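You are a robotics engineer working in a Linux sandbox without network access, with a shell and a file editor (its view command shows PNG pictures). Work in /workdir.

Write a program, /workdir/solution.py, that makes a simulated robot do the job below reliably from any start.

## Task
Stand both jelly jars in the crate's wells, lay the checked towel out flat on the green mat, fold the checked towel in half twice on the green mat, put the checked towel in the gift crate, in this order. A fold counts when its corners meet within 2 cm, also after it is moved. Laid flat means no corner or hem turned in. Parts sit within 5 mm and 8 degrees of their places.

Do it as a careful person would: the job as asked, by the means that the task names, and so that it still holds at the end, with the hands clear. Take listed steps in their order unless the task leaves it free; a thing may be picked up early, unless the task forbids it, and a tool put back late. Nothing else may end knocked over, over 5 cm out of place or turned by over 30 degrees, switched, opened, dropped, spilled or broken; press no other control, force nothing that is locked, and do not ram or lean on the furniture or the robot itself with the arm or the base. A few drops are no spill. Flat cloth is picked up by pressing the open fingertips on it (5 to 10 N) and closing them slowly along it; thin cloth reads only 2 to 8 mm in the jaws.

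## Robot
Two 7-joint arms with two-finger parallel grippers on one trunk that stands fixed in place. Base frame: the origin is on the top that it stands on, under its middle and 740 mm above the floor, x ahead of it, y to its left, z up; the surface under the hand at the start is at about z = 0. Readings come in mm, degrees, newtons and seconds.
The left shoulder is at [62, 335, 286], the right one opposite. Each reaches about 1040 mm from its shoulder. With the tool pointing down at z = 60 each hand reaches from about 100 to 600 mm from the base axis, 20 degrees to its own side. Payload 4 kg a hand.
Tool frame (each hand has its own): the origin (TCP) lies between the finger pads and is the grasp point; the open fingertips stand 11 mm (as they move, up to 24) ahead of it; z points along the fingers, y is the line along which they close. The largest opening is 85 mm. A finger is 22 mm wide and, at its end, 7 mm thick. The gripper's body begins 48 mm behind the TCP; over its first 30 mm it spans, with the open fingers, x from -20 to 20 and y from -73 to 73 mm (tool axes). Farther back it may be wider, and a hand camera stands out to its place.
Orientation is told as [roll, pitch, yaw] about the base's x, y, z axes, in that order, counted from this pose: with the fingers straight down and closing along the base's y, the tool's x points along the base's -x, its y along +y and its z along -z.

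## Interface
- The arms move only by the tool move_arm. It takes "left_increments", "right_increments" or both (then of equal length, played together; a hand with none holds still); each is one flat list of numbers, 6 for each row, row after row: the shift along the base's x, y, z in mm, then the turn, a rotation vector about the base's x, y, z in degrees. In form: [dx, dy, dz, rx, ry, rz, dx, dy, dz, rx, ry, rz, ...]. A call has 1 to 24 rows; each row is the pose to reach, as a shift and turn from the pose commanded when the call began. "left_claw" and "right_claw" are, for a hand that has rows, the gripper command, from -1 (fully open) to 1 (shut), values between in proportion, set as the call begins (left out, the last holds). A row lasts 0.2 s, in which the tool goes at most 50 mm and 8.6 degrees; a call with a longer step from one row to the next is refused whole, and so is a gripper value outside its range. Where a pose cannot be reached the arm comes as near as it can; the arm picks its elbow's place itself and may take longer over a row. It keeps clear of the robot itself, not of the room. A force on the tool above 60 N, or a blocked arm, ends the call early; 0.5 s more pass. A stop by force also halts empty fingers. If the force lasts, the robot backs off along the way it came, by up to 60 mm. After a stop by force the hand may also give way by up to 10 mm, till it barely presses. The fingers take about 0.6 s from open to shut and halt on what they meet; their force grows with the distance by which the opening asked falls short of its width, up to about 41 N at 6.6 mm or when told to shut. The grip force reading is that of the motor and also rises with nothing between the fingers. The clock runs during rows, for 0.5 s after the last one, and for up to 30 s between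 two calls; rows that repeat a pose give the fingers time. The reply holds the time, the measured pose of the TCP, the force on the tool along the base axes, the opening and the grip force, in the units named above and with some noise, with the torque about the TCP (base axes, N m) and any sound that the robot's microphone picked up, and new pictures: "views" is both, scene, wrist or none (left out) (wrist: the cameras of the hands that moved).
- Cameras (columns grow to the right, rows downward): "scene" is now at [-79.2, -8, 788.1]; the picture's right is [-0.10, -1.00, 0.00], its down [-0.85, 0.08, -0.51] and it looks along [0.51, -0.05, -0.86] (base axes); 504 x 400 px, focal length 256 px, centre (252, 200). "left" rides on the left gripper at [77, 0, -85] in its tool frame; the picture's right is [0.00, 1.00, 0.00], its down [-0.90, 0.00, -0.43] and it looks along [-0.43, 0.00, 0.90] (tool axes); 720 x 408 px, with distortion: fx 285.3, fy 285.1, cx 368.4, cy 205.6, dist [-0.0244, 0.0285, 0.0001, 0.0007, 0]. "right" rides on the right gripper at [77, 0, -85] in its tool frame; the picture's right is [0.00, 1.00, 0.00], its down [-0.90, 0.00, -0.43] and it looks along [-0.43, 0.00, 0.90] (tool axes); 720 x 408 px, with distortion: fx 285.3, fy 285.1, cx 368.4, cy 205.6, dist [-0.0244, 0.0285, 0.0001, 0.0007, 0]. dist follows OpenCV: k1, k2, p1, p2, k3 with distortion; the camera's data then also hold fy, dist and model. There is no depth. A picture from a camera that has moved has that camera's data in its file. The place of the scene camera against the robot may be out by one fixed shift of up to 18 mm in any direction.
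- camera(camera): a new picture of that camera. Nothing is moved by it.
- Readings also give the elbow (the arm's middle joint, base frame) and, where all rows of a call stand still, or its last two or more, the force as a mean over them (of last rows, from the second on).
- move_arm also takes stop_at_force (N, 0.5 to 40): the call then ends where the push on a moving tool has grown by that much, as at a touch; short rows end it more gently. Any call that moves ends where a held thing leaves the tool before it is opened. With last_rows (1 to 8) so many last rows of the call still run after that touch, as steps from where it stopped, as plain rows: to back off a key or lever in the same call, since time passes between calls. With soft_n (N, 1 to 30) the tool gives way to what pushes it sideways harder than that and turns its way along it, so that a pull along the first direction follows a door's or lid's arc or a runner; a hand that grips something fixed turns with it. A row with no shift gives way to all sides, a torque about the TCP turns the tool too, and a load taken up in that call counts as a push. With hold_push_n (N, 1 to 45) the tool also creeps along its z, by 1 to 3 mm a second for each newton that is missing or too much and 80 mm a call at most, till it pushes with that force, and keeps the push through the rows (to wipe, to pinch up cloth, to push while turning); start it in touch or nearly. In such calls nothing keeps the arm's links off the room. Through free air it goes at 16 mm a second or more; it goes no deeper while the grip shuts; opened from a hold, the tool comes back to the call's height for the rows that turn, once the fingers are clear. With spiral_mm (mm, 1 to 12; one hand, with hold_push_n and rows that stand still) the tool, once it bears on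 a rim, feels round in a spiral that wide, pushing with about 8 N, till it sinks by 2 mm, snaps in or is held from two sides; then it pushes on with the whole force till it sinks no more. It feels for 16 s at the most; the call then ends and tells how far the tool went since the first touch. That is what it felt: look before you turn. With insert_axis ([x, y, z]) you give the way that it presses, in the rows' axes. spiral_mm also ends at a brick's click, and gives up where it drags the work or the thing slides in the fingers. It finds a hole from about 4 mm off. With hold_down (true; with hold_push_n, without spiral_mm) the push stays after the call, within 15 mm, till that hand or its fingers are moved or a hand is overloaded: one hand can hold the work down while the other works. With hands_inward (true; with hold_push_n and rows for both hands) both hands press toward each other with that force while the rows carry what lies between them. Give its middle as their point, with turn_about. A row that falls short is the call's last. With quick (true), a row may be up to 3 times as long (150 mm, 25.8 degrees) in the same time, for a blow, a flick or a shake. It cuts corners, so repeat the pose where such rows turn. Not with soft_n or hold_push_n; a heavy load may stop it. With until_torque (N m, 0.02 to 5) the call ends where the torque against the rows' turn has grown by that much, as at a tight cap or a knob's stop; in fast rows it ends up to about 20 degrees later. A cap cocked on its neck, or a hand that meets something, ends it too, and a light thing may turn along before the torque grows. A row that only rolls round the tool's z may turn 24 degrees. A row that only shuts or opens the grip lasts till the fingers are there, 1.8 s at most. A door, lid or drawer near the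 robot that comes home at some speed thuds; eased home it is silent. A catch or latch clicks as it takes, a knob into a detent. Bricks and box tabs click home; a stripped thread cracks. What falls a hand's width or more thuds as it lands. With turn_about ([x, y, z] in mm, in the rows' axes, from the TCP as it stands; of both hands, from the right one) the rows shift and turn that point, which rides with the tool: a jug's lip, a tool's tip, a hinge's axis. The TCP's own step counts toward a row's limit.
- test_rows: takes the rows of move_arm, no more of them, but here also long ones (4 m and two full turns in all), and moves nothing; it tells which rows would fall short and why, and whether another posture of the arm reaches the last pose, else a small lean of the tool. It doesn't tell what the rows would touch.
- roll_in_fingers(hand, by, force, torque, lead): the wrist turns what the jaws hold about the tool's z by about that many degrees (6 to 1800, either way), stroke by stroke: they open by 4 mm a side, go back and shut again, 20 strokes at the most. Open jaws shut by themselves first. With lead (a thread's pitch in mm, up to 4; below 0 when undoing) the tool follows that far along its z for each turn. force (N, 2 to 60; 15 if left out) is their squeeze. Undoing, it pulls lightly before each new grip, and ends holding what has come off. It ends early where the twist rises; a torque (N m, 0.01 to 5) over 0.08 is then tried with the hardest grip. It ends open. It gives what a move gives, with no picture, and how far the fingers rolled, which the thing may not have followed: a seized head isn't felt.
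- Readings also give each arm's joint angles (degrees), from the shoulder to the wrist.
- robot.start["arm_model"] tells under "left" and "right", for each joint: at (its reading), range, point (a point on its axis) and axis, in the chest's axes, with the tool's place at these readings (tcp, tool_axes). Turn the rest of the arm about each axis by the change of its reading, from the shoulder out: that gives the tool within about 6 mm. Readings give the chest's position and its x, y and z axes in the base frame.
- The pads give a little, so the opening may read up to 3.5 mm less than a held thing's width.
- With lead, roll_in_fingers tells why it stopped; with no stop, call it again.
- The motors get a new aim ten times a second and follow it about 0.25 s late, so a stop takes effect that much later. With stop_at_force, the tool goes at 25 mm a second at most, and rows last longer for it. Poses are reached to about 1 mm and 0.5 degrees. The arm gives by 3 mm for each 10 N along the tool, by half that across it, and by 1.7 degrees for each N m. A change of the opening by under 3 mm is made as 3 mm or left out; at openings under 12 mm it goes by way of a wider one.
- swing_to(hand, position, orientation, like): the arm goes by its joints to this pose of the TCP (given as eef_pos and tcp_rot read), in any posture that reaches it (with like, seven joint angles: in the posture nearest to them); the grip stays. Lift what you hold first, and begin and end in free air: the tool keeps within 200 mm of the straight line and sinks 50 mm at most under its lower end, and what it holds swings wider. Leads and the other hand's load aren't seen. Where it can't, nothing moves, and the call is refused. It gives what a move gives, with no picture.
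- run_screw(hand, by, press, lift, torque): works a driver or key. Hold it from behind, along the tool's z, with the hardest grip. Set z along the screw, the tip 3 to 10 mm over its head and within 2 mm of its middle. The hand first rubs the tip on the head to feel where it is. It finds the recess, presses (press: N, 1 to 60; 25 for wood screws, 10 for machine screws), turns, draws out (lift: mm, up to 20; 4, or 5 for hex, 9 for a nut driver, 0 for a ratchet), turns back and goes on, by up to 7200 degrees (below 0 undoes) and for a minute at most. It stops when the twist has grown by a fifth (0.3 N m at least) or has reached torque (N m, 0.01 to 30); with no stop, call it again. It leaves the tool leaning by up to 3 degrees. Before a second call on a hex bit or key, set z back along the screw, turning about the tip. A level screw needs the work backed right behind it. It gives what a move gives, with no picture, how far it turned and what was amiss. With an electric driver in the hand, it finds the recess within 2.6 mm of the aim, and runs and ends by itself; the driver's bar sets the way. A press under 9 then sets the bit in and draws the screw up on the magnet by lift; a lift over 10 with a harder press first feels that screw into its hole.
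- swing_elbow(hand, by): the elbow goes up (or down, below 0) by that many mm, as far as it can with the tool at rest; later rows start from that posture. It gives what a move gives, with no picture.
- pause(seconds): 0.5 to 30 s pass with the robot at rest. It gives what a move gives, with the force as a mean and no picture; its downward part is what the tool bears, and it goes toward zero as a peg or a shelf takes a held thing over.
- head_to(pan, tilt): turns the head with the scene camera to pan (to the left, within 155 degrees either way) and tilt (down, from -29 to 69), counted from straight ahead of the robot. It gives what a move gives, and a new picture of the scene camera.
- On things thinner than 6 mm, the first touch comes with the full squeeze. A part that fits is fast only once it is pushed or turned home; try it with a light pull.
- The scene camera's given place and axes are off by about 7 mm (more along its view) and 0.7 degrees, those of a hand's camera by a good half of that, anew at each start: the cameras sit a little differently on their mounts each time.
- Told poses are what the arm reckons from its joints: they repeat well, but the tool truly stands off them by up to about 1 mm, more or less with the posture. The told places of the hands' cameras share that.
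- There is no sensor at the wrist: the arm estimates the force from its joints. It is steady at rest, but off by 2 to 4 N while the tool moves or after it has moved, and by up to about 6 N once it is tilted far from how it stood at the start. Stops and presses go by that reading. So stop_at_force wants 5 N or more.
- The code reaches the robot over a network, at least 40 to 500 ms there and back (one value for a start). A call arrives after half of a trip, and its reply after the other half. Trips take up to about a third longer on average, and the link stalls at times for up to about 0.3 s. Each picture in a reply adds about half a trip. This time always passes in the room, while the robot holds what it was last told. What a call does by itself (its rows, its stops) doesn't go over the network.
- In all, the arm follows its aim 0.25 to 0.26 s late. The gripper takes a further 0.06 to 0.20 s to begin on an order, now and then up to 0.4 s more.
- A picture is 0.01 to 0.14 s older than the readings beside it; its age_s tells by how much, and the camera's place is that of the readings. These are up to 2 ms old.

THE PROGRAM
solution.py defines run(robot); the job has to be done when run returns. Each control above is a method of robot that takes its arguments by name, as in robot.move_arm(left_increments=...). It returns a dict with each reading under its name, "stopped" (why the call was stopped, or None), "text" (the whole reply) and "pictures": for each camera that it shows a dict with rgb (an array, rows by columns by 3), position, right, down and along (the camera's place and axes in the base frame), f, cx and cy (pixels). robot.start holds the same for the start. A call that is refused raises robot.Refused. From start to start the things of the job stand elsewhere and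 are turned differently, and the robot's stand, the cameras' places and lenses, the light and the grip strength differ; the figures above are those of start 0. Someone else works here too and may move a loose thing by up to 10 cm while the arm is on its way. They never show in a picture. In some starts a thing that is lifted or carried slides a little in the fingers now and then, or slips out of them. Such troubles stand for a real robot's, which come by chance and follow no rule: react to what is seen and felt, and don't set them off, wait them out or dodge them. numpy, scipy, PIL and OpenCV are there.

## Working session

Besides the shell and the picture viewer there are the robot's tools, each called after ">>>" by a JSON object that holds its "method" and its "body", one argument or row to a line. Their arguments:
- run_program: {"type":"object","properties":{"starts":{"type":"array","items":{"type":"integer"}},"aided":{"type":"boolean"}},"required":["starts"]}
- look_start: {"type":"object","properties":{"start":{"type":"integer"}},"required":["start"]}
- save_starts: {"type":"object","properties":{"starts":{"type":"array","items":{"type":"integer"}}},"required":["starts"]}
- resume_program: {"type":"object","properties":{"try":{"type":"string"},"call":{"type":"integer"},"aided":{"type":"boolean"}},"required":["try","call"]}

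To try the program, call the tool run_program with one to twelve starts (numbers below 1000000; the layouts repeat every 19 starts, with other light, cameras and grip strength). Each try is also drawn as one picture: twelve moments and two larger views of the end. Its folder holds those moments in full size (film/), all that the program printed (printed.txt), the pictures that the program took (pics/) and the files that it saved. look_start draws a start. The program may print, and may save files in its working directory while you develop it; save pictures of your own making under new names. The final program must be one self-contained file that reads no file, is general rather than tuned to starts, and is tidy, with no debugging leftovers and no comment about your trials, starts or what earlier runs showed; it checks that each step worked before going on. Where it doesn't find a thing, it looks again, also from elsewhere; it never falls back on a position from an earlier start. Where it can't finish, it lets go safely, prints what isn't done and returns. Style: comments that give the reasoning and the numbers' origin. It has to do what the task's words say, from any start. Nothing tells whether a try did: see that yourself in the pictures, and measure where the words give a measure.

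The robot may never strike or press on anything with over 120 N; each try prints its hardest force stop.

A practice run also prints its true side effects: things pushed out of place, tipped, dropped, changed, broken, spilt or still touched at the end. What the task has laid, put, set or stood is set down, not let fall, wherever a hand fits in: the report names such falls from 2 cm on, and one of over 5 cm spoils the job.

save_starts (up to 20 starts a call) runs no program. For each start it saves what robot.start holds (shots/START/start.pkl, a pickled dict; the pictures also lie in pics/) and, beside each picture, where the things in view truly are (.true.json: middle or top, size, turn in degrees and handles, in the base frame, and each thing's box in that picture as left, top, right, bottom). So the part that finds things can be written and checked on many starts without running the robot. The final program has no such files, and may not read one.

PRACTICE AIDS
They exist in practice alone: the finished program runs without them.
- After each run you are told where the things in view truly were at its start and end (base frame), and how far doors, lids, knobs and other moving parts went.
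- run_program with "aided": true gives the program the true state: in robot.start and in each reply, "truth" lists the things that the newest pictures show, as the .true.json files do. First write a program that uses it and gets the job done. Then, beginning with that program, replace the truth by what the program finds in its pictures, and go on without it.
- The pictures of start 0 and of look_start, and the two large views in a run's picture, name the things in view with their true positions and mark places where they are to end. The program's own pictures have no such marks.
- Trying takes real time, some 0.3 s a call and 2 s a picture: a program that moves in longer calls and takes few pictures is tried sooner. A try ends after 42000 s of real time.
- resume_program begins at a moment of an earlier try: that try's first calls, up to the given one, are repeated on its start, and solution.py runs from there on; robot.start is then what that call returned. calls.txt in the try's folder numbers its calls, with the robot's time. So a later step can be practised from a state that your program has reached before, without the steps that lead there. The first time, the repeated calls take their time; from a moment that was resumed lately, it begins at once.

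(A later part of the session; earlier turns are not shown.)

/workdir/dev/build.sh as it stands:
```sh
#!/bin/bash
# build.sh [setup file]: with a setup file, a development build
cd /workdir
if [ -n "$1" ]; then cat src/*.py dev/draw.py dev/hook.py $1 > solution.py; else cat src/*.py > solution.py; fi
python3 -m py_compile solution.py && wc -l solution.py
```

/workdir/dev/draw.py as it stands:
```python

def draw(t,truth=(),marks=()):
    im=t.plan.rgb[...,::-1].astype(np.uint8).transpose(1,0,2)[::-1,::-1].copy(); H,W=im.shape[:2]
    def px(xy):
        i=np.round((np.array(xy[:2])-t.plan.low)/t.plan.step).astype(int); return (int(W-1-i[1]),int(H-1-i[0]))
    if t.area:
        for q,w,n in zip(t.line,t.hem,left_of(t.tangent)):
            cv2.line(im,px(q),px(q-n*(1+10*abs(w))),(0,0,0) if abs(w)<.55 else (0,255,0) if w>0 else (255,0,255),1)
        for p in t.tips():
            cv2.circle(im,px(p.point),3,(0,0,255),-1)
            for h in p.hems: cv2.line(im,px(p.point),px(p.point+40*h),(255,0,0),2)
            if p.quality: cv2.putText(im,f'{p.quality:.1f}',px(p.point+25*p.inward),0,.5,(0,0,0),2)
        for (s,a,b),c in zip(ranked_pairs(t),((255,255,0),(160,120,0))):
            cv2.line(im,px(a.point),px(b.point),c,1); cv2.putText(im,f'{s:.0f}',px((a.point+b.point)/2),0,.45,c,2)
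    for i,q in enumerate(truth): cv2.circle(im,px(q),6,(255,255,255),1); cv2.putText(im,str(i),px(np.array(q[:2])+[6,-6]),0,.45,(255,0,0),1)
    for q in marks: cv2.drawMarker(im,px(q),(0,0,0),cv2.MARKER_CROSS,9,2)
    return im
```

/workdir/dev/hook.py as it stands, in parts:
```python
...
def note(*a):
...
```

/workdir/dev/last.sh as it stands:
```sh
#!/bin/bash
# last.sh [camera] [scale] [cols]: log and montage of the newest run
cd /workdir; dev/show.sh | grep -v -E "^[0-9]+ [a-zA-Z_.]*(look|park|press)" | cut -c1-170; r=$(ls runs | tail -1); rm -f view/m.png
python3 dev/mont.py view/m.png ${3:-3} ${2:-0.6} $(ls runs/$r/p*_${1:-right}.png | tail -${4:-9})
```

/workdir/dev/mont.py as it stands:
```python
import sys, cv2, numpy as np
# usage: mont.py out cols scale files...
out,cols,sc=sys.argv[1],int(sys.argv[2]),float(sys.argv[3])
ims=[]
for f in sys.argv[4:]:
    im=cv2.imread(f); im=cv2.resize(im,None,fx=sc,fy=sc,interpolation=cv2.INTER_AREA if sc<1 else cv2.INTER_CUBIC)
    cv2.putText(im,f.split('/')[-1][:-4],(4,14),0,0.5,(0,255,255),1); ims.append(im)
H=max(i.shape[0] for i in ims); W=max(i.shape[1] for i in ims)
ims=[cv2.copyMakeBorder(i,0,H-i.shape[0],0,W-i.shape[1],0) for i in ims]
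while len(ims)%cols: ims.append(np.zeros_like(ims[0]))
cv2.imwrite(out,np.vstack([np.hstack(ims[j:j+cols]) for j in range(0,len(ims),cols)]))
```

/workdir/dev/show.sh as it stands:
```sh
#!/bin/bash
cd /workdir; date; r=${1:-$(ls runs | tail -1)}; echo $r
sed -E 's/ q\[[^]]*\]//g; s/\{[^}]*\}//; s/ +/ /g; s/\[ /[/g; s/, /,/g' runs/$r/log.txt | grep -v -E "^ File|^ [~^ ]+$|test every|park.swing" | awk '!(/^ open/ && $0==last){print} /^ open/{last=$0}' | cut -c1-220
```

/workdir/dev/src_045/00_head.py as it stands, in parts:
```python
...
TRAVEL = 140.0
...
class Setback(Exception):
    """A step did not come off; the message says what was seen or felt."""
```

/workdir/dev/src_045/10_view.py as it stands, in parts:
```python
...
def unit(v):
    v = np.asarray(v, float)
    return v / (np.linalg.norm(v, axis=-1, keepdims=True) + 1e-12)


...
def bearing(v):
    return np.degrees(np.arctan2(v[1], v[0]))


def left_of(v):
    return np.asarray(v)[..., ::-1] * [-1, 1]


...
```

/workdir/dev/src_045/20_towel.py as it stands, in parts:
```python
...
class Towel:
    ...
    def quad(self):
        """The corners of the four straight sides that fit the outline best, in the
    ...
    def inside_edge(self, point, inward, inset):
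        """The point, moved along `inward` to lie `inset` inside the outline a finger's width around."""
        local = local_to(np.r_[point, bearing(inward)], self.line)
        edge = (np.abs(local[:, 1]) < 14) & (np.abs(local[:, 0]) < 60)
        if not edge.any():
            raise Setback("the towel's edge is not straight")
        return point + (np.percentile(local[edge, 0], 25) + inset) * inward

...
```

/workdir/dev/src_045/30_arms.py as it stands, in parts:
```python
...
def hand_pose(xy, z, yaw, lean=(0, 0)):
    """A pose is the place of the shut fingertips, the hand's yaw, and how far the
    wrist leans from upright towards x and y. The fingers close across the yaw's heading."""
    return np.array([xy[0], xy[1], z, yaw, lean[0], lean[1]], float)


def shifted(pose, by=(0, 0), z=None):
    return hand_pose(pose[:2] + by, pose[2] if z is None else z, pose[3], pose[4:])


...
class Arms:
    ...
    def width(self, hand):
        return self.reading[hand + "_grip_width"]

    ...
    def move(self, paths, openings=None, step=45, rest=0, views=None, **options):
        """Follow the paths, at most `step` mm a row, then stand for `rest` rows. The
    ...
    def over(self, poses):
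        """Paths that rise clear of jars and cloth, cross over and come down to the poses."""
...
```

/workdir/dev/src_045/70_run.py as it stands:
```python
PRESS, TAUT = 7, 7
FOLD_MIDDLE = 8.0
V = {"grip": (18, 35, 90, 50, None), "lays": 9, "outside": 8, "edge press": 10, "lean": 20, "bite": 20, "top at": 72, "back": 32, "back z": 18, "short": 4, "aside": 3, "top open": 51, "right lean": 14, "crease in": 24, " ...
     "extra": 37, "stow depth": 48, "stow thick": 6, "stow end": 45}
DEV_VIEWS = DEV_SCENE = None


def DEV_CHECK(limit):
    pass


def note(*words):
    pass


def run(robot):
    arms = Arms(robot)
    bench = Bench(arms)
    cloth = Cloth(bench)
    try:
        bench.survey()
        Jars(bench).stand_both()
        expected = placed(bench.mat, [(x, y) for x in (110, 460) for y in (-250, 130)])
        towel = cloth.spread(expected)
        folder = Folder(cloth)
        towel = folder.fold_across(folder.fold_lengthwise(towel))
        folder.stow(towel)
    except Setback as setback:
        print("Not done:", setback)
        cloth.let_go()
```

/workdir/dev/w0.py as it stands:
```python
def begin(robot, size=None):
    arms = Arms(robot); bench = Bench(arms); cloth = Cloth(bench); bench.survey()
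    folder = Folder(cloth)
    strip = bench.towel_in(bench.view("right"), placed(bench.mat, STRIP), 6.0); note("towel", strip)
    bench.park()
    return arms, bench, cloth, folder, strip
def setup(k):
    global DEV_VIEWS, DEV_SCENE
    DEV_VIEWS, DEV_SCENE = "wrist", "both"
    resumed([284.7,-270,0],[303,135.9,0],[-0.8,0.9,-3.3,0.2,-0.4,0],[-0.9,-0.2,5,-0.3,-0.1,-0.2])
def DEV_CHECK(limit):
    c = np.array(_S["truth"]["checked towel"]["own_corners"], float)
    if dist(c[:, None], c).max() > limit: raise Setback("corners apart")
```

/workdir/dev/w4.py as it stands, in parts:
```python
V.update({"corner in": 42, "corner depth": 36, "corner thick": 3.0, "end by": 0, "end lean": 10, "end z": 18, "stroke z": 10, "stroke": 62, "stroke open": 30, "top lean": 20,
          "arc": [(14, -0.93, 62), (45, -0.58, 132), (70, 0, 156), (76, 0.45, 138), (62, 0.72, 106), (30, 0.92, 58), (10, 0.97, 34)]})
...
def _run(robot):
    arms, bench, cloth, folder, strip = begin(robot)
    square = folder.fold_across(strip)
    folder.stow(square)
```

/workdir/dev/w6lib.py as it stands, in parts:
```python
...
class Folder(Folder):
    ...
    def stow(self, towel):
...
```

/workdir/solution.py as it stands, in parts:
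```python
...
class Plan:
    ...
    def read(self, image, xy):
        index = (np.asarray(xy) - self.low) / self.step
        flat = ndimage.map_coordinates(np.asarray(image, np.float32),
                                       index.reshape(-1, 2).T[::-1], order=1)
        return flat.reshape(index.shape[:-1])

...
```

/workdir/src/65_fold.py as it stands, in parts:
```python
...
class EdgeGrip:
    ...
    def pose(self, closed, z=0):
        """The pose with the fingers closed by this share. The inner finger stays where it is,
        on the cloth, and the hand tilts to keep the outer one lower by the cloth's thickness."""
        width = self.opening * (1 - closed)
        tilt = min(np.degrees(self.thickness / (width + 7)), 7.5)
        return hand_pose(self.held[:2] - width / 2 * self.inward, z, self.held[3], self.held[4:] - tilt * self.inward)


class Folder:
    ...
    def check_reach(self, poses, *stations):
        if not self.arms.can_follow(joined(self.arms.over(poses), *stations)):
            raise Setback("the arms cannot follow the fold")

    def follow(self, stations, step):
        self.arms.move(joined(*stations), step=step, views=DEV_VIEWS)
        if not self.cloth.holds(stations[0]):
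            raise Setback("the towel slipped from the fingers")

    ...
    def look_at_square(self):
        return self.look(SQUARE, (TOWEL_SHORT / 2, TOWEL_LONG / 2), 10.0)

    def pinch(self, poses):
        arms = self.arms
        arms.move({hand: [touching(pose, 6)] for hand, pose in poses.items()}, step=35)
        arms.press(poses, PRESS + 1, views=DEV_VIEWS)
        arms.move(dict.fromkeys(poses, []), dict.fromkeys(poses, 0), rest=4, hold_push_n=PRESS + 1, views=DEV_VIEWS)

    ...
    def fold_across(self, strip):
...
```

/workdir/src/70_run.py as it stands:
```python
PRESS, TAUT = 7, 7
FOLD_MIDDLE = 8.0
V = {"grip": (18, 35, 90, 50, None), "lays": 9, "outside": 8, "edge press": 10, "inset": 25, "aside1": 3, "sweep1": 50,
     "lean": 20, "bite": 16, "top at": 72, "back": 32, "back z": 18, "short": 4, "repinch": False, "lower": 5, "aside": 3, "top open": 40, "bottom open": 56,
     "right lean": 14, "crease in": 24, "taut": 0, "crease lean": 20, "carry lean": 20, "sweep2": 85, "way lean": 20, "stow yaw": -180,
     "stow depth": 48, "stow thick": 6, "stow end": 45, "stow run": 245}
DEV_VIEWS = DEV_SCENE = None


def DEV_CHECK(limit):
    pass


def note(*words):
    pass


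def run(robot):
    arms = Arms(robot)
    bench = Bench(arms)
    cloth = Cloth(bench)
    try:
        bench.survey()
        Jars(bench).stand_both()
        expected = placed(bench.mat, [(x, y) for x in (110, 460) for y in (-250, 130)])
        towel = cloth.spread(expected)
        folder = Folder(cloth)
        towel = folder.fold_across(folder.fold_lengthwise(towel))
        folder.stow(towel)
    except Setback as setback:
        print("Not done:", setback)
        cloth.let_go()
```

```bash
cd /workdir && dev/last.sh
```

```text
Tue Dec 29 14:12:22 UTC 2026
057_start7
TOWEL 0 area 0.24 open 0.26 top 23.0 own [[448,-41,3],[455,-44,4],[455,-32,3],[440,-41,21]] d03 20 d12 12 d01 8 d23 25 dmax 25
2 stow.straddle2 t 255.6 l:[356.8 6.6 176.8 270.3 -3.9 -0. ] F[-0.2,1.5,1.4] w53.3 r:[311.7 -198.2 161.8 -90.4 -3.8 0. ] F[-1.1,1.7,1.1] w52.8
3 stow.straddle2 t 256.9 l:[329.8 -53.7 70.3 270.1 -3.9 -0. ] F[-0.5,-0.1,1.2] w53.3 r:[331. -221.6 69.7 -90.4 -3.7 0.1] F[-1.4,1.8,0.5] w52.8
4 stow.straddle2 t 257.9 l:[330.2 -54.5 8.5 270.1 -3.8 -0. ] F[-1.3,0.3,1.5] w53.3 r:[330.5 -220.7 8.7 -89.7 -4.1 -0. ] F[-0.4,1.1,2.5] w53.3
5 stow.straddle2 t 259.3 l:[331.1 -54.1 0.9 270.2 -4.1 -0. ] F[-1.3,1.7,6.7] w53.5 r:[332. -220.5 3.6 -89.7 -4.3 0.1] F[0.7,0.9,4.6] w53.3
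 open 0.26 top 22.0 own [[448,-41,3],[455,-44,4],[455,-34,3],[440,-43,22]] d03 21 d12 10 d01 8 d23 26 dmax 26
6 stow.straddle2 t 260.4 l:[334.3 -54.7 3.1 269.8 -5.1 0.2] F[-3.9,2.8,11.5] w40.8 r:[337.3 -221.2 4.7 -89.9 -5.2 -0.2] F[-0.9,2.6,6.3] w41.5
7 stow.straddle2 t 261.9 l:[341.8 -55.4 4.1 270.1 -6.7 0.3] F[-3.1,-0.8,9.7] w28.8 r:[341.2 -221.5 5.9 -89.9 -6.3 -0. ] F[-2.4,2.0,10.8] w28.8
8 stow.straddle2 t 263.3 l:[349.5 -55. 5.6 269.8 -7.9 0.2] F[-2.8,-2.9,10.1] w14.9 r:[349.7 -220.7 6.8 -90.1 -7.7 0. ] F[-1.2,3.2,8.5] w15.6
9 stow.straddle2 t 265.2 l:[354.4 -56.2 5.8 269.7 -7.2 0.2] F[-5.0,-4.9,9.0] w7.2 r:[358.7 -219.8 7.1 -90. -7.7 -0.3] F[-3.2,4.7,11.6] w2.9
 open 0.21 top 39.0 own [[449,-40,3],[456,-43,6],[453,-30,6],[439,-42,22]] d03 22 d12 13 d01 8 d23 24 dmax 24
10 stow.straddle2 t 266.8 l:[347.4 -53.5 20.7 270.1 -6.8 -0.2] F[0.8,-4.0,-1.8] w4.8 r:[351. -219.5 22.9 -90.1 -7.6 -0.2] F[1.9,5.6,0.0] w2.4
 open 0.21 top 54.0 own [[449,-40,4],[451,-42,5],[448,-30,6],[422,-38,20]] d03 31 d12 12 d01 3 d23 31 dmax 33
11 stow t 268.8 l:[333.6 -10.5 40.3 247.4 -0.5 0. ] F[-1.6,-5.1,-0.4] w4.8 r:[273.5 -166.6 41.1 -112.4 -0.2 -0.2] F[3.6,3.6,1.0] w2.4
 open 0.2 top 74.0 own [[427,-33,3],[428,-35,4],[429,-23,6],[404,-22,20]] d03 31 d12 12 d01 2 d23 29 dmax 32
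12 stow t 271.3 l:[323.7 62.7 55.2 214. 0.1 -0.3] F[-4.0,-3.2,-0.4] w4.8 r:[186.2 -33.2 56.1 -146.2 0.2 -0.2] F[3.6,2.9,1.7] w2.4
 open 0.18 top 89.0 own [[387,0,3],[385,-1,8],[392,1,11],[377,5,40]] d03 39 d12 8 d01 5 d23 33 dmax 39
13 stow t 273.8 l:[352.6 110.2 45.6 179.8 0.1 -0.1] F[-3.5,-0.9,1.5] w5.3 r:[185.1 106. 44.5 -180.3 0.1 0.3] F[4.0,0.5,1.2] w2.4
 open 0.2 top 79.0 own [[372,12,37],[373,13,44],[375,13,45],[369,38,57]] d03 33 d12 2 d01 7 d23 28 dmax 33
14 stow t 275.2 l:[353.3 170.1 22. 180. -0.1 -0. ] F[-4.7,-1.2,0.9] w5.3 r:[185.8 168.6 21.4 -180.1 0.2 -0.1] F[4.4,-2.2,2.9] w2.4
 open 0.21 top 56.0 own [[373,64,6],[374,67,10],[371,66,11],[365,92,24]] d03 34 d12 3 d01 5 d23 30 dmax 34
15 stow.release t 276.3 l:[354.7 178.1 22.3 180. -0.1 0. ] F[-0.4,-0.8,0.3] w36.0 r:[182.7 177. 21.7 -179.6 0.2 -0.1] F[-0.4,0.8,0.7] w36.5
16 stow.release t 277.9 l:[355. 178.2 140.3 180. -0.2 0. ] F[-0.2,0.5,0.1] w36.0 r:[183. 177.2 140.8 -179.6 0.2 -0.3] F[0.0,2.1,0.5] w36.5
 open 0.25 top 29.0 own [[370,64,6],[370,67,9],[366,65,10],[361,90,24]] d03 33 d12 5 d01 4 d23 29 dmax 33
```

View /workdir/runs/057_start7/film.png

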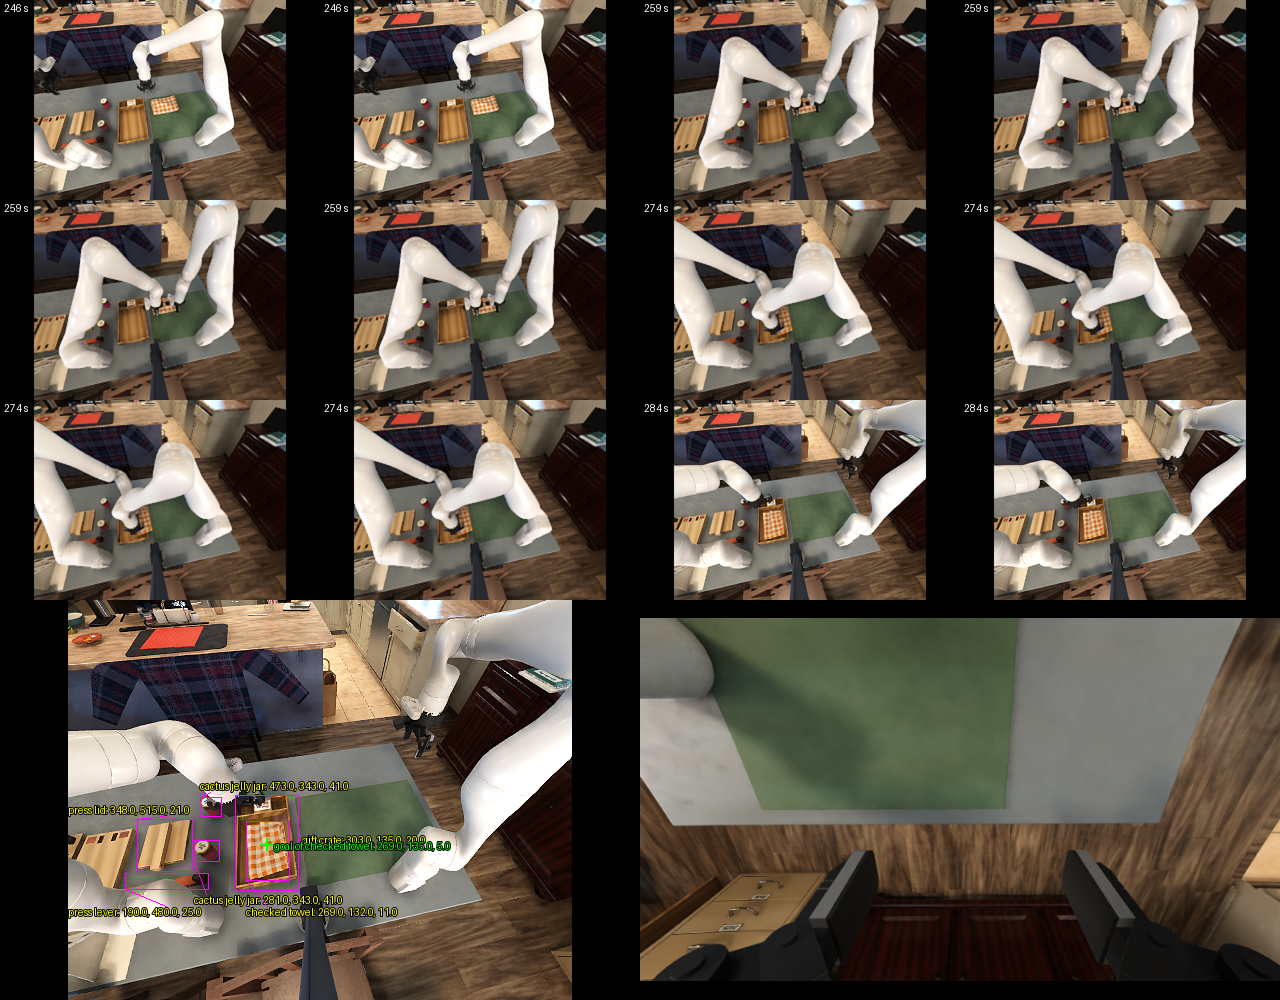

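```bash
cd /workdir && python3 - <<'E'
import re
s=open('src/65_fold.py').read()
s=s.replace('''        tilt = min(np.degrees(self.thickness / (width + 7)), 7.5)
''','''        tilt = min(np.degrees((self.thickness + V["swell"] * closed) / (width + 7)), V["tilt cap"])
''')
open('src/65_fold.py','w').write(s)
s=open('src/70_run.py').read()
s=s.replace('"stow depth": 48,','"swell": 3.3, "tilt cap": 14, "stow depth": 48,')
open('src/70_run.py','w').write(s)
s=open('dev/w4.py').read()
s=s.replace('"corner in": 42','"corner in": 38').replace('"corner thick": 3.0','"corner thick": 3.3').replace('"end by": 0','"end by": -5')
s=s.replace("    folder.stow(square)","    folder.stow(square)")
open('dev/w4.py','w').write(s)
E
dev/build.sh "dev/w0.py dev/w6lib.py dev/w4.py"; grep -n "class Folder" solution.py
```

```text
1774 solution.py
1371:class Folder:
1703:class Folder(Folder):
```

>>> {"method": "resume_program", "body": {
  "try": "039_start7",
  "call": 79,
  "aided": true
}}

```text
start 7: the program ran to its end; ended at 245 s after 17 calls; force stops 0; side effects: none; picture: runs/058_start7/film.png
truly, at the start (base frame, mm): cactus jelly jar middle [473.0, 343.0, 41.0], turned 130.0 degrees; cactus jelly jar middle [281.0, 343.0, 41.0], turned -121.0 degrees; checked towel middle [612.0, -312.0, 19.0], its own corners [[735.0, -411.0, 16.0], [636.0, -414.0, 5.0], [522.0, -248.0, 1.0], [665.0, -242.0, 24.0]], 22% lying open; green mat top [285.0, -270.0, 2.0], turned 90.0 degrees; gift crate top [269.0, 135.0, 5.0], turned 90.0 degrees; gift crate middle [303.0, 135.0, 20.0], turned 90.0 degrees
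truly, at the end (base frame, mm): cactus jelly jar middle [473.0, 343.0, 41.0], turned 130.0 degrees; cactus jelly jar middle [281.0, 343.0, 41.0], turned -121.0 degrees; checked towel middle [390.0, -165.0, 10.0], its own corners [[447.0, -39.0, 3.0], [454.0, -44.0, 9.0], [433.0, -25.0, 4.0], [429.0, -279.0, 24.0]], 28% lying open; green mat top [285.0, -270.0, 2.0], turned 90.0 degrees; gift crate top [269.0, 135.0, 5.0], turned 90.0 degrees; gift crate middle [303.0, 135.0, 20.0], turned 90.0 degrees; press lid middle [348.0, 515.0, 21.0], turned 90.0 degrees; press lever middle [190.0, 480.0, 25.0], turned 180.0 degrees; press base middle [310.0, 730.0, 14.0], turned 90.0 degrees
0.49 | ^^^^^^^^^
  File "solution.py", line 1773, in _run
    square = folder.fold_across(strip)
  File "solution.py", line 1768, in turn_corner
    DEV_CHECK(35)
    ~~~~~~~~~^^^^
  File "solution.py", line 1679, in DEV_CHECK
    if dist(c[:, None], c).max() > limit: raise Setback("corners apart")
                                          ^^^^^^^^^^^^^^^^^^^^^^^^^^^^^^
<run_path>.Setback: corners apart
 | sim 245s wall 197s
```

```bash
cd /workdir && dev/last.sh right 0.6 3 12
```

```text
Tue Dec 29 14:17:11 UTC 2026
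058_start7
TOWEL 0 area 0.49 open 0.5 top 19.0 own [[447,-39,3],[451,-41,9],[451,-472,5],[444,-471,3]] d03 432 d12 431 d01 7 d23 7 dmax 433
NOTE start [415.4 -439.9] end [414.8 -78.5]
2 turn_corner t 219.1 l:[430.1 480.4 299.4 90. 0.2 -0.1] F[-0.9,-0.6,-0.4] w85.2
4 turn_corner.straddle t 223.4 r:[415. -461.9 69.9 -179.3 0.4 -3.9] F[1.0,1.9,1.8] w43.7
5 turn_corner.straddle t 224.6 r:[415.5 -462.3 8.9 -179.3 -0.1 -3.8] F[-0.5,1.5,1.4] w43.7
 open 0.51 top 18.0 own [[447,-39,3],[451,-41,9],[450,-473,5],[444,-471,3]] d03 432 d12 432 d01 7 d23 7 dmax 434
7 turn_corner.straddle t 227.4 r:[416.4 -461.4 3.8 -179.7 -0.2 -5. ] F[-3.0,-6.4,11.2] w36.0
8 turn_corner.straddle t 228.3 r:[417. -452.3 5.2 -179. 0. -8.5] F[-0.1,-7.6,12.1] w25.2
9 turn_corner.straddle t 229.8 r:[416.1 -445.5 6. -179.7 0.1 -14.5] F[1.7,-4.6,7.9] w12.5
10 turn_corner.straddle t 231.7 r:[414.2 -437.7 4.7 -178.9 0.2 -14.6] F[-0.1,-2.5,8.9] w2.4
 open 0.49 top 19.0 own [[447,-39,3],[454,-44,8],[441,-453,5],[442,-443,3]] d03 404 d12 409 d01 10 d23 10 dmax 414
11 turn_corner.straddle t 232.7 r:[413.2 -435.8 25.4 -178.9 0.3 -14.8] F[-0.2,1.1,-0.4] w2.4
 open 0.49 top 40.0 own [[447,-39,3],[454,-44,8],[441,-451,25],[444,-450,3]] d03 411 d12 408 d01 10 d23 22 dmax 413
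12 turn_corner t 235.5 r:[345. -260.3 155.7 -179.5 -13.7 -0.2] F[0.4,-1.2,1.6] w2.4
 open 0.38 top 179.0 own [[447,-39,3],[454,-44,8],[372,-273,167],[436,-367,9]] d03 328 d12 291 d01 10 d23 195 dmax 328
13 turn_corner t 237.7 r:[352.9 -129.5 105.8 -179.2 -12.9 7.4] F[-0.6,-0.3,0.7] w2.4
 open 0.3 top 129.0 own [[447,-39,3],[454,-44,8],[383,-138,118],[431,-286,29]] d03 249 d12 161 d01 10 d23 179 dmax 249
14 turn_corner t 239.9 r:[414.4 -79. 17.8 -179.6 0.1 9.7] F[-0.9,0.4,1.7] w2.4
 open 0.29 top 49.0 own [[447,-39,3],[454,-44,8],[444,-91,24],[433,-283,24]] d03 245 d12 51 d01 10 d23 192 dmax 245
15 turn_corner t 240.9 r:[415.3 -74.9 17.9 -179.6 0.1 9.7] F[-2.2,-0.1,2.2] w30.5
 open 0.29 top 48.0 own [[447,-39,3],[454,-44,8],[428,-79,37],[432,-284,24]] d03 246 d12 52 d01 10 d23 205 dmax 246
16 turn_corner t 243.1 r:[413.8 -16.3 10.4 -179.5 -0.1 0.2] F[-0.1,-1.6,0.6] w30.5
 open 0.28 top 52.0 own [[447,-39,3],[454,-44,9],[434,-25,3],[429,-279,24]] d03 242 d12 28 d01 10 d23 255 dmax 255
17 turn_corner t 245.0 r:[413.9 -16.7 140.6 -179.6 -0.1 0.1] F[0.3,0.4,-0.5] w30.5
 open 0.28 top 52.0 own [[447,-39,3],[454,-44,9],[433,-25,4],[429,-279,24]] d03 242 d12 29 d01 10 d23 255 dmax 255
Traceback (most recent call last):
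<run_path>.Setback: corners apart
```

```bash
cd /workdir && ls runs/058_start7/p*; grep -E "^(5|6|7) " runs/058_start7/log.txt | cut -c1-250; python3 dev/mont.py view/m.png 2 0.9 runs/058_start7/p006*right.png runs/058_start7/p010*right.png runs/058_start7/p011*right.png runs/058_start7/p012*right.png
```

```text
runs/058_start7/p006_press_right.json
runs/058_start7/p006_press_right.png
runs/058_start7/p010_straddle_right.json
runs/058_start7/p010_straddle_right.png
runs/058_start7/p011_straddle_right.json
runs/058_start7/p011_straddle_right.png
runs/058_start7/p012_turn_corner_right.json
runs/058_start7/p012_turn_corner_right.png
runs/058_start7/p013_turn_corner_right.json
runs/058_start7/p013_turn_corner_right.png
runs/058_start7/p014_turn_corner_right.json
runs/058_start7/p014_turn_corner_right.png
runs/058_start7/p015_turn_corner_right.json
runs/058_start7/p015_turn_corner_right.png
runs/058_start7/p016_turn_corner_right.json
runs/058_start7/p016_turn_corner_right.png
runs/058_start7/p017_turn_corner_right.json
runs/058_start7/p017_turn_corner_right.png
runs/058_start7/printed.txt

runs/058_start7/pics:
109_left.json
109_left.png
109_right.json
109_right.png
116_right.json
116_right.png
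120_right.json
120_right.png
122_right.json
122_right.png
123_right.json
123_right.png
124_right.json
124_right.png
125_right.json
125_right.png
126_right.json
126_right.png
127_right.json
127_right.png
128_right.json
128_right.png
5 turn_corner.straddle t 224.6   r:[ 415.5 -462.3    8.9 -179.3   -0.1   -3.8] F[-0.5, 1.5, 1.4] w43.7 q[-43  40 -28  29  -3]
6 straddle.press t 226.3 {'hold_push_n': 10}  r:[ 415.2 -462.5    2.2 -179.3   -0.1   -3.4] F[-3.4, 0.9, 9.1] w44.4 q[-42  41 -26  29  -4]
7 turn_corner.straddle t 227.4 {'hold_push_n': 10, 'right_claw': 0.19}  r:[ 416.4 -461.4    3.8 -179.7   -0.2   -5. ] F[-3.0, -6.4, 11.2] w36.0 q[-44  41 -28  28  -3]
```

View /workdir/view/m.png

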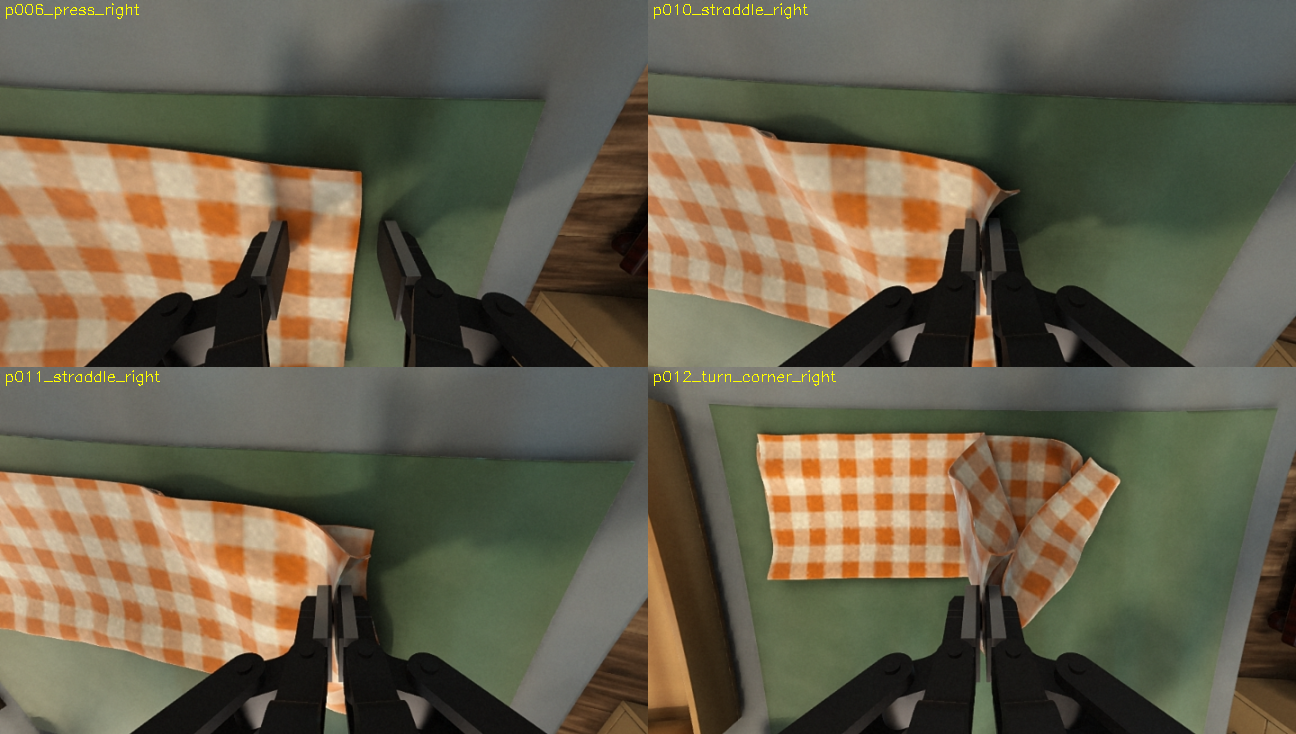

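```bash
cd /workdir && for r in 051 052 053 054; do d=$(ls -d runs/${r}_*); echo == $d; grep -A1 -E "straddle|NOTE start" $d/log.txt | grep -v '^--' | sed -e 's/ q\[.*//' -e "s/{'hold_push_n': 10[^}]*}//" | cut -c1-170 | sed -n 1,14p; done
```

```text
== runs/051_start7
NOTE start [ 437.4 -438.2] end [436.8 -73.4]
2 test right hand would fall short: row 13, 14 (row 13: the arm would meet the other arm; short by 34.0 mm and 5.0 degrees; another posture of the arm reaches the last po
== runs/052_start7
NOTE start [ 437.4 -438.2] end [436.8 -73.4]
2 turn_corner t 219.2   l:[430.6 480.5 299.3  89.9   0.1   0.1] F[-0.9, -0.1, -0.1] w85.2
4 turn_corner.straddle t 223.6 {'right_claw': -0.04}  r:[ 436.8 -460.    69.8 -179.1    0.2   -3.7] F[0.4, 1.6, 0.8] w43.7
5 turn_corner.straddle t 224.6   r:[ 438.2 -460.3    8.6 -179.5    0.2   -3.3] F[-0.3, 1.6, 0.5] w43.7
6 straddle.press t 226.3   r:[ 438.5 -460.6    2.3 -179.6    0.    -3. ] F[-2.7, 1.1, 9.5] w43.9
       open 0.51 top 19.0 own [[447, -39, 3], [451, -41, 9], [451, -473, 5], [444, -471, 3]] d03 432 d12 432 d01 7 d23 8 dmax 434
7 turn_corner.straddle t 227.4   r:[ 439.  -459.     3.6 -179.3    0.    -3.6] F[-2.2, -4.3, 9.4] w34.8
8 turn_corner.straddle t 228.3   r:[ 438.  -451.7    4.5 -179.4   -0.3   -5.4] F[0.0, -6.2, 11.4] w25.2
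9 turn_corner.straddle t 230.0   r:[ 437.  -440.     4.8 -179.1    0.3   -8.5] F[-0.5, -0.2, 9.6] w11.5
10 turn_corner.straddle t 231.4   r:[ 436.8 -438.     5.  -179.5    0.2   -7.3] F[-0.5, -0.5, 10.1] w4.8
       open 0.49 top 23.0 own [[449, -42, 3], [454, -46, 9], [448, -439, 4], [436, -438, 3]] d03 396 d12 393 d01 9 d23 12 dmax 397
11 turn_corner.straddle t 232.4   r:[ 435.6 -437.6   23.8 -179.6    0.3   -7.3] F[-0.6, 2.0, -1.4] w4.3
       open 0.49 top 42.0 own [[449, -42, 3], [454, -46, 9], [447, -439, 24], [435, -438, 22]] d03 397 d12 393 d01 9 d23 12 dmax 398
== runs/053_start7
NOTE start [ 437.4 -438.2] end [436.8 -73.4]
2 turn_corner t 219.2   l:[430.6 480.5 299.3  89.9   0.1   0.1] F[-0.9, -0.1, -0.1] w85.2
4 turn_corner.straddle t 223.6 {'right_claw': -0.04}  r:[ 436.8 -460.    69.8 -179.1    0.2   -3.7] F[0.4, 1.6, 0.8] w43.7
5 turn_corner.straddle t 224.6   r:[ 438.4 -460.3    8.3 -179.6    0.2   -3.3] F[-0.4, 1.4, 0.6] w43.7
6 straddle.press t 226.3   r:[ 438.3 -460.6    2.4 -179.7    0.1   -3. ] F[-1.7, 0.8, 9.2] w43.9
       open 0.51 top 19.0 own [[447, -39, 3], [451, -41, 9], [451, -472, 5], [444, -471, 3]] d03 432 d12 431 d01 7 d23 7 dmax 433
7 turn_corner.straddle t 227.4   r:[ 438.8 -459.5    3.6 -179.2   -0.3   -3.5] F[-2.0, -5.4, 9.4] w35.3
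8 turn_corner.straddle t 228.3   r:[ 438.4 -450.8    4.6 -179.4   -0.    -5.8] F[0.9, -6.8, 10.5] w25.2
9 turn_corner.straddle t 229.8   r:[ 436.8 -443.3    4.7 -179.1    0.2   -7.6] F[1.3, -5.7, 9.1] w12.0
10 turn_corner.straddle t 231.7   r:[ 437.3 -436.7    5.1 -179.4    0.2   -7.8] F[-0.1, -3.1, 9.2] w4.8
       open 0.49 top 25.0 own [[448, -41, 3], [454, -45, 9], [449, -438, 4], [441, -437, 3]] d03 396 d12 393 d01 9 d23 8 dmax 397
11 turn_corner.straddle t 232.7   r:[ 435.9 -434.7   23.6 -179.4    0.5   -8. ] F[-0.1, 1.2, -0.7] w4.3
       open 0.49 top 42.0 own [[448, -41, 3], [454, -45, 9], [448, -436, 22], [440, -435, 22]] d03 395 d12 391 d01 9 d23 8 dmax 395
23 stow.straddle t 265.0 {'right_claw': -0.32}  r:[ 381.3  -46.1   70.  -179.6    0.1    5.6] F[-0.1, 0.1, 1.4] w55.9
== runs/054_start7
NOTE start [ 411.4 -440. ] end [410.8 -73.6]
2 turn_corner t 219.2   l:[430.6 480.5 299.3  89.9   0.1   0.1] F[-0.9, -0.1, -0.1] w85.2
4 turn_corner.straddle t 223.4 {'right_claw': -0.04}  r:[ 411.  -462.2   69.7 -179.2    0.5   -3.7] F[1.1, 2.2, 1.8] w43.7
5 turn_corner.straddle t 224.6   r:[ 411.9 -461.8    8.4 -179.2   -0.3   -3.2] F[-0.4, 1.6, 0.7] w43.7
6 straddle.press t 226.3   r:[ 411.9 -461.6    2.2 -179.2   -0.3   -2.9] F[-3.1, 2.1, 9.3] w44.4
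       open 0.51 top 18.0 own [[447, -39, 3], [451, -41, 9], [451, -472, 5], [444, -471, 3]] d03 432 d12 431 d01 7 d23 7 dmax 433
7 turn_corner.straddle t 227.4   r:[ 412.9 -461.3    3.6 -179.8   -0.2   -3.7] F[-2.4, -5.7, 9.2] w35.5
8 turn_corner.straddle t 228.3   r:[ 412.6 -452.9    4.4 -179.2   -0.    -5.2] F[1.3, -8.0, 10.4] w24.7
9 turn_corner.straddle t 229.9   r:[ 410.6 -443.     4.6 -179.4    0.3   -8.4] F[-0.8, -2.0, 10.1] w13.2
10 turn_corner.straddle t 231.3   r:[ 411.1 -441.1    5.1 -179.4    0.1   -7.3] F[-0.8, -3.8, 9.7] w5.3
       open 0.48 top 22.0 own [[447, -39, 3], [452, -43, 9], [441, -442, 17], [438, -450, 3]] d03 411 d12 399 d01 9 d23 16 dmax 411
11 turn_corner.straddle t 232.8   r:[ 409.8 -438.6   24.4 -179.4    0.4   -7.6] F[0.4, 1.8, -0.9] w2.4
       open 0.49 top 42.0 own [[447, -39, 3], [452, -43, 9], [439, -443, 36], [443, -455, 3]] d03 416 d12 401 d01 9 d23 35 dmax 416
```

```bash
cd /workdir && cat > dev/w7.py <<'E'
V.update({"d": 23, "open": 82, "yaw": -225, "end yaw": 0, "end lean": 28, "end z": 20, "stroke z": 11, "top lean": 20, "end": (17, 34),
          "arc": [(14, -0.93, 62), (55, -0.58, 132), (88, 0, 156), (96, 0.45, 138), (80, 0.72, 106), (38, 0.92, 58), (13, 0.97, 36)]})
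def turn_corner(self, strip):
    arms = self.arms
    near_right, far_right, far_left, near_left = strip.quad()
    along = unit(far_left - far_right); back = left_of(along)
    def true_corner(corner, inward):
        a = strip.inside_edge(corner + 25 * inward + 25 * back, back, 0)
        b = strip.inside_edge(corner + 25 * inward + 25 * back, inward, 0)
        return corner + (a - corner) @ back * back + (b - corner) @ inward * inward
    c0, c1 = true_corner(far_right, along), true_corner(far_left, -along)
    start, end = c0 + V["d"] * unit(along + back), c1 + V["end"][0] * back - V["end"][1] * along
    note("corners", c0, c1, "start", start, "end", end)
    yaw = bearing(along) - 90 + V["yaw"]
    pose = hand_pose(start, 0, yaw)
    middle, half = (start + end) / 2, (end - start) / 2
    path = [{"right": hand_pose(middle + part * half + by * back, z, yaw + V["end yaw"] * (part + 1) / 2, V["top lean"] * by / 100 * back + V["end lean"] * max(part, 0) * along)} for by, part, z in V["arc"]]
    path.append({"right": hand_pose(end, V["end z"], yaw + V["end yaw"], V["end lean"] * along)})
    arms.move(arms.over({"left": hand_pose((430, 480), 300, 90)}))
    self.check_reach({"right": pose}, *path)
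    arms.move(arms.over({"right": shifted(pose, z=60)}), {"right": V["open"]})
    self.pinch({"right": pose})
    self.follow([{"right": shifted(arms.pose("right"), z=28)}], 15)
    if arms.width("right") < 3.5: raise Setback("one layer")
    self.follow(path[:3], 25); self.follow(path[3:5], 25); self.follow(path[5:], 20)
    arms.move({"right": []}, {"right": 60}, rest=2, views=DEV_VIEWS)
    arms.move({"right": [shifted(arms.pose("right"), 30 * along, 30), shifted(arms.pose("right"), 50 * along, 90)]}, step=15, rest=2, views=DEV_VIEWS)
    out = -unit(back - along)
    flat = hand_pose(c1 - 75 * out, V["stroke z"], yaw)
    arms.move({"right": [shifted(flat, z=90), shifted(flat, z=50)]}, {"right": 0}, views=DEV_VIEWS)
    arms.move({"right": [flat, shifted(flat, 80 * out)]}, step=10, views=DEV_VIEWS)
    arms.move({"right": [shifted(flat, 80 * out, TRAVEL)]}, step=25, views=DEV_VIEWS)
    DEV_CHECK(22)
    return self.look_at_square()
Folder.fold_across = turn_corner
def _run(robot):
    arms, bench, cloth, folder, strip = begin(robot)
    square = folder.fold_across(strip)
    folder.stow(square)
E
dev/build.sh "dev/w0.py dev/w6lib.py dev/w7.py"
```

```text
1782 solution.py
```

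>>> {"method": "resume_program", "body": {
  "try": "039_start7",
  "call": 79,
  "aided": true
}}

```text
start 7: the program ran to its end; ended at 256 s after 18 calls; force stops 0; side effects: none; picture: runs/059_start7/film.png
truly, at the start (base frame, mm): cactus jelly jar middle [473.0, 343.0, 41.0], turned 130.0 degrees; cactus jelly jar middle [281.0, 343.0, 41.0], turned -121.0 degrees; checked towel middle [612.0, -312.0, 19.0], its own corners [[735.0, -411.0, 16.0], [636.0, -414.0, 5.0], [522.0, -248.0, 1.0], [665.0, -242.0, 24.0]], 22% lying open; green mat top [285.0, -270.0, 2.0], turned 90.0 degrees; gift crate top [269.0, 135.0, 5.0], turned 90.0 degrees; gift crate middle [303.0, 135.0, 20.0], turned 90.0 degrees
truly, at the end (base frame, mm): cactus jelly jar middle [473.0, 343.0, 41.0], turned 130.0 degrees; cactus jelly jar middle [281.0, 343.0, 41.0], turned -121.0 degrees; checked towel middle [396.0, -117.0, 9.0], its own corners [[453.0, -51.0, 3.0], [462.0, -54.0, 5.0], [458.0, 30.0, 1.0], [463.0, 10.0, 15.0]], 25% lying open; green mat top [285.0, -270.0, 2.0], turned 90.0 degrees; gift crate top [269.0, 135.0, 5.0], turned 90.0 degrees; gift crate middle [303.0, 135.0, 20.0], turned 90.0 degrees; press lid middle [348.0, 515.0, 21.0], turned 90.0 degrees; press lever middle [190.0, 480.0, 25.0], turned 180.0 degrees; press base middle [310.0, 730.0, 14.0], turned 90.0 degrees
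0.49 | ^^^^^^^^^
  File "solution.py", line 1781, in _run
    square = folder.fold_across(strip)
  File "solution.py", line 1776, in turn_corner
    DEV_CHECK(22)
    ~~~~~~~~~^^^^
  File "solution.py", line 1679, in DEV_CHECK
    if dist(c[:, None], c).max() > limit: raise Setback("corners apart")
                                          ^^^^^^^^^^^^^^^^^^^^^^^^^^^^^^
<run_path>.Setback: corners apart
 | sim 256s wall 339s
```

```bash
cd /workdir && dev/last.sh right 0.6 3 12
```

```text
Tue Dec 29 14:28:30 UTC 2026
059_start7
TOWEL 0 area 0.49 open 0.5 top 19.0 own [[447,-39,3],[451,-41,9],[451,-472,5],[444,-471,3]] d03 432 d12 431 d01 7 d23 7 dmax 433
NOTE corners [453.8 -474.7] [452.4 -37.2] start [437.4 -458.6] end [435.7 -71.4]
2 turn_corner t 219.1 l:[430.1 480.4 299.4 90. 0.2 -0.1] F[-0.9,-0.6,-0.4] w85.2
4 turn_corner t 224.2 r:[437. -459.2 59.5 -224. -0.1 -0.4] F[-0.2,1.6,2.0] w82.3
5 turn_corner.pinch t 225.4 r:[437.6 -458.9 8.2 -224.5 -0.1 0.2] F[-1.3,0.9,1.7] w82.3
9 turn_corner.pinch t 235.9 r:[438.4 -459. 3.2 -224.7 -0.3 0.1] F[-0.5,0.9,7.7] w4.1
 open 0.48 top 25.0 own [[453,-50,3],[458,-54,9],[449,-469,9],[448,-468,3]] d03 418 d12 415 d01 9 d23 6 dmax 419
10 turn_corner t 236.9 r:[437.3 -458.8 24.5 -224.7 -0.2 0.2] F[-1.7,1.1,-0.6] w4.1
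 open 0.48 top 44.0 own [[453,-51,3],[458,-54,9],[447,-469,30],[446,-467,19]] d03 416 d12 416 d01 8 d23 11 dmax 419
11 turn_corner t 239.9 r:[348.3 -265.8 156.5 -224.2 -17.2 -0.2] F[1.2,-0.4,0.9] w4.1
 open 0.31 top 167.0 own [[453,-51,3],[458,-54,9],[356,-276,164],[358,-274,154]] d03 286 d12 289 d01 8 d23 10 dmax 293
12 turn_corner t 242.7 r:[356.2 -125.8 105.2 -224.3 -16.5 19.9] F[0.3,-1.9,1.7] w4.1
 open 0.27 top 116.0 own [[453,-51,3],[458,-54,9],[363,-133,116],[366,-135,105]] d03 158 d12 163 d01 8 d23 12 dmax 166
13 turn_corner t 244.9 r:[435.4 -71.9 20.5 -224.5 -0.1 28.1] F[-2.4,-0.7,3.1] w4.1
 open 0.24 top 45.0 own [[453,-51,3],[459,-54,9],[446,-78,31],[445,-81,19]] d03 35 d12 35 d01 9 d23 12 dmax 40
14 turn_corner t 246.7 r:[435.5 -71.7 20.6 -224.4 -0.2 28. ] F[-1.8,0.2,2.1] w60.5
 open 0.25 top 44.0 own [[453,-51,3],[459,-54,9],[443,-36,37],[433,-38,20]] d03 29 d12 37 d01 9 d23 20 dmax 38
15 turn_corner t 249.3 r:[435.4 -21.7 89.8 -224.4 -0.2 28. ] F[-0.3,0.9,-0.2] w60.5
 open 0.25 top 39.0 own [[453,-51,3],[459,-54,9],[435,-19,32],[429,-29,15]] d03 35 d12 48 d01 9 d23 21 dmax 48
16 turn_corner t 251.0 r:[399.8 -90.9 50.2 -224.3 -0.2 -0.1] F[0.0,0.3,0.2] w0.0
17 turn_corner t 254.0 r:[455.3 -33.3 10.5 -224.3 0.5 -0.1] F[-1.1,1.6,1.2] w0.0
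 open 0.25 top 53.0 own [[453,-51,3],[462,-54,4],[456,30,1],[460,9,20]] d03 63 d12 84 d01 10 d23 29 dmax 84
18 turn_corner t 255.8 r:[456.9 -34.1 140.9 -224.8 -0.1 0.1] F[0.4,1.8,-0.1] w0.0
 open 0.25 top 48.0 own [[453,-51,3],[462,-54,5],[458,30,1],[463,10,15]] d03 63 d12 84 d01 10 d23 25 dmax 84
Traceback (most recent call last):
<run_path>.Setback: corners apart
```

View /workdir/view/m.png

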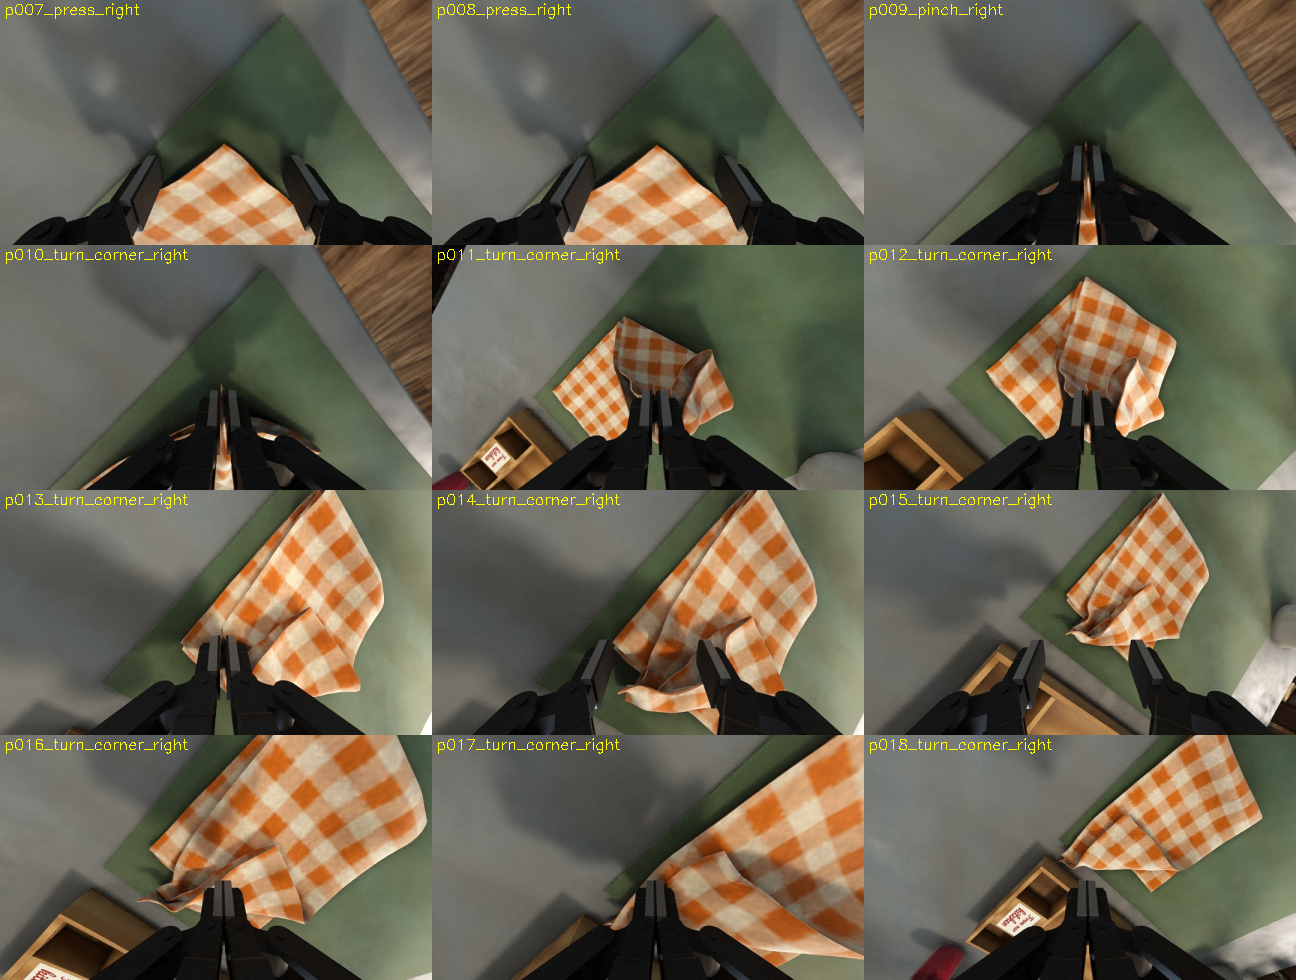

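```bash
cd /workdir && python3 - <<'E'
from PIL import Image
r='runs/059_start7/'
ims=[Image.open(r+f).crop(b).resize((640,480),Image.LANCZOS) for f,b in (('p014_turn_corner_right.png',(260,200,540,408)),('p015_turn_corner_right.png',(290,130,510,295)),('p016_turn_corner_right.png',(200,150,540,405)),('p018_turn_corner_right.png',(290,110,510,275)))]
m=Image.new('RGB',(1280,960))
for i,im in enumerate(ims): m.paste(im,(i%2*640,i//2*480))
m.save('view/m.png')
E
```

```text
(no output)
```

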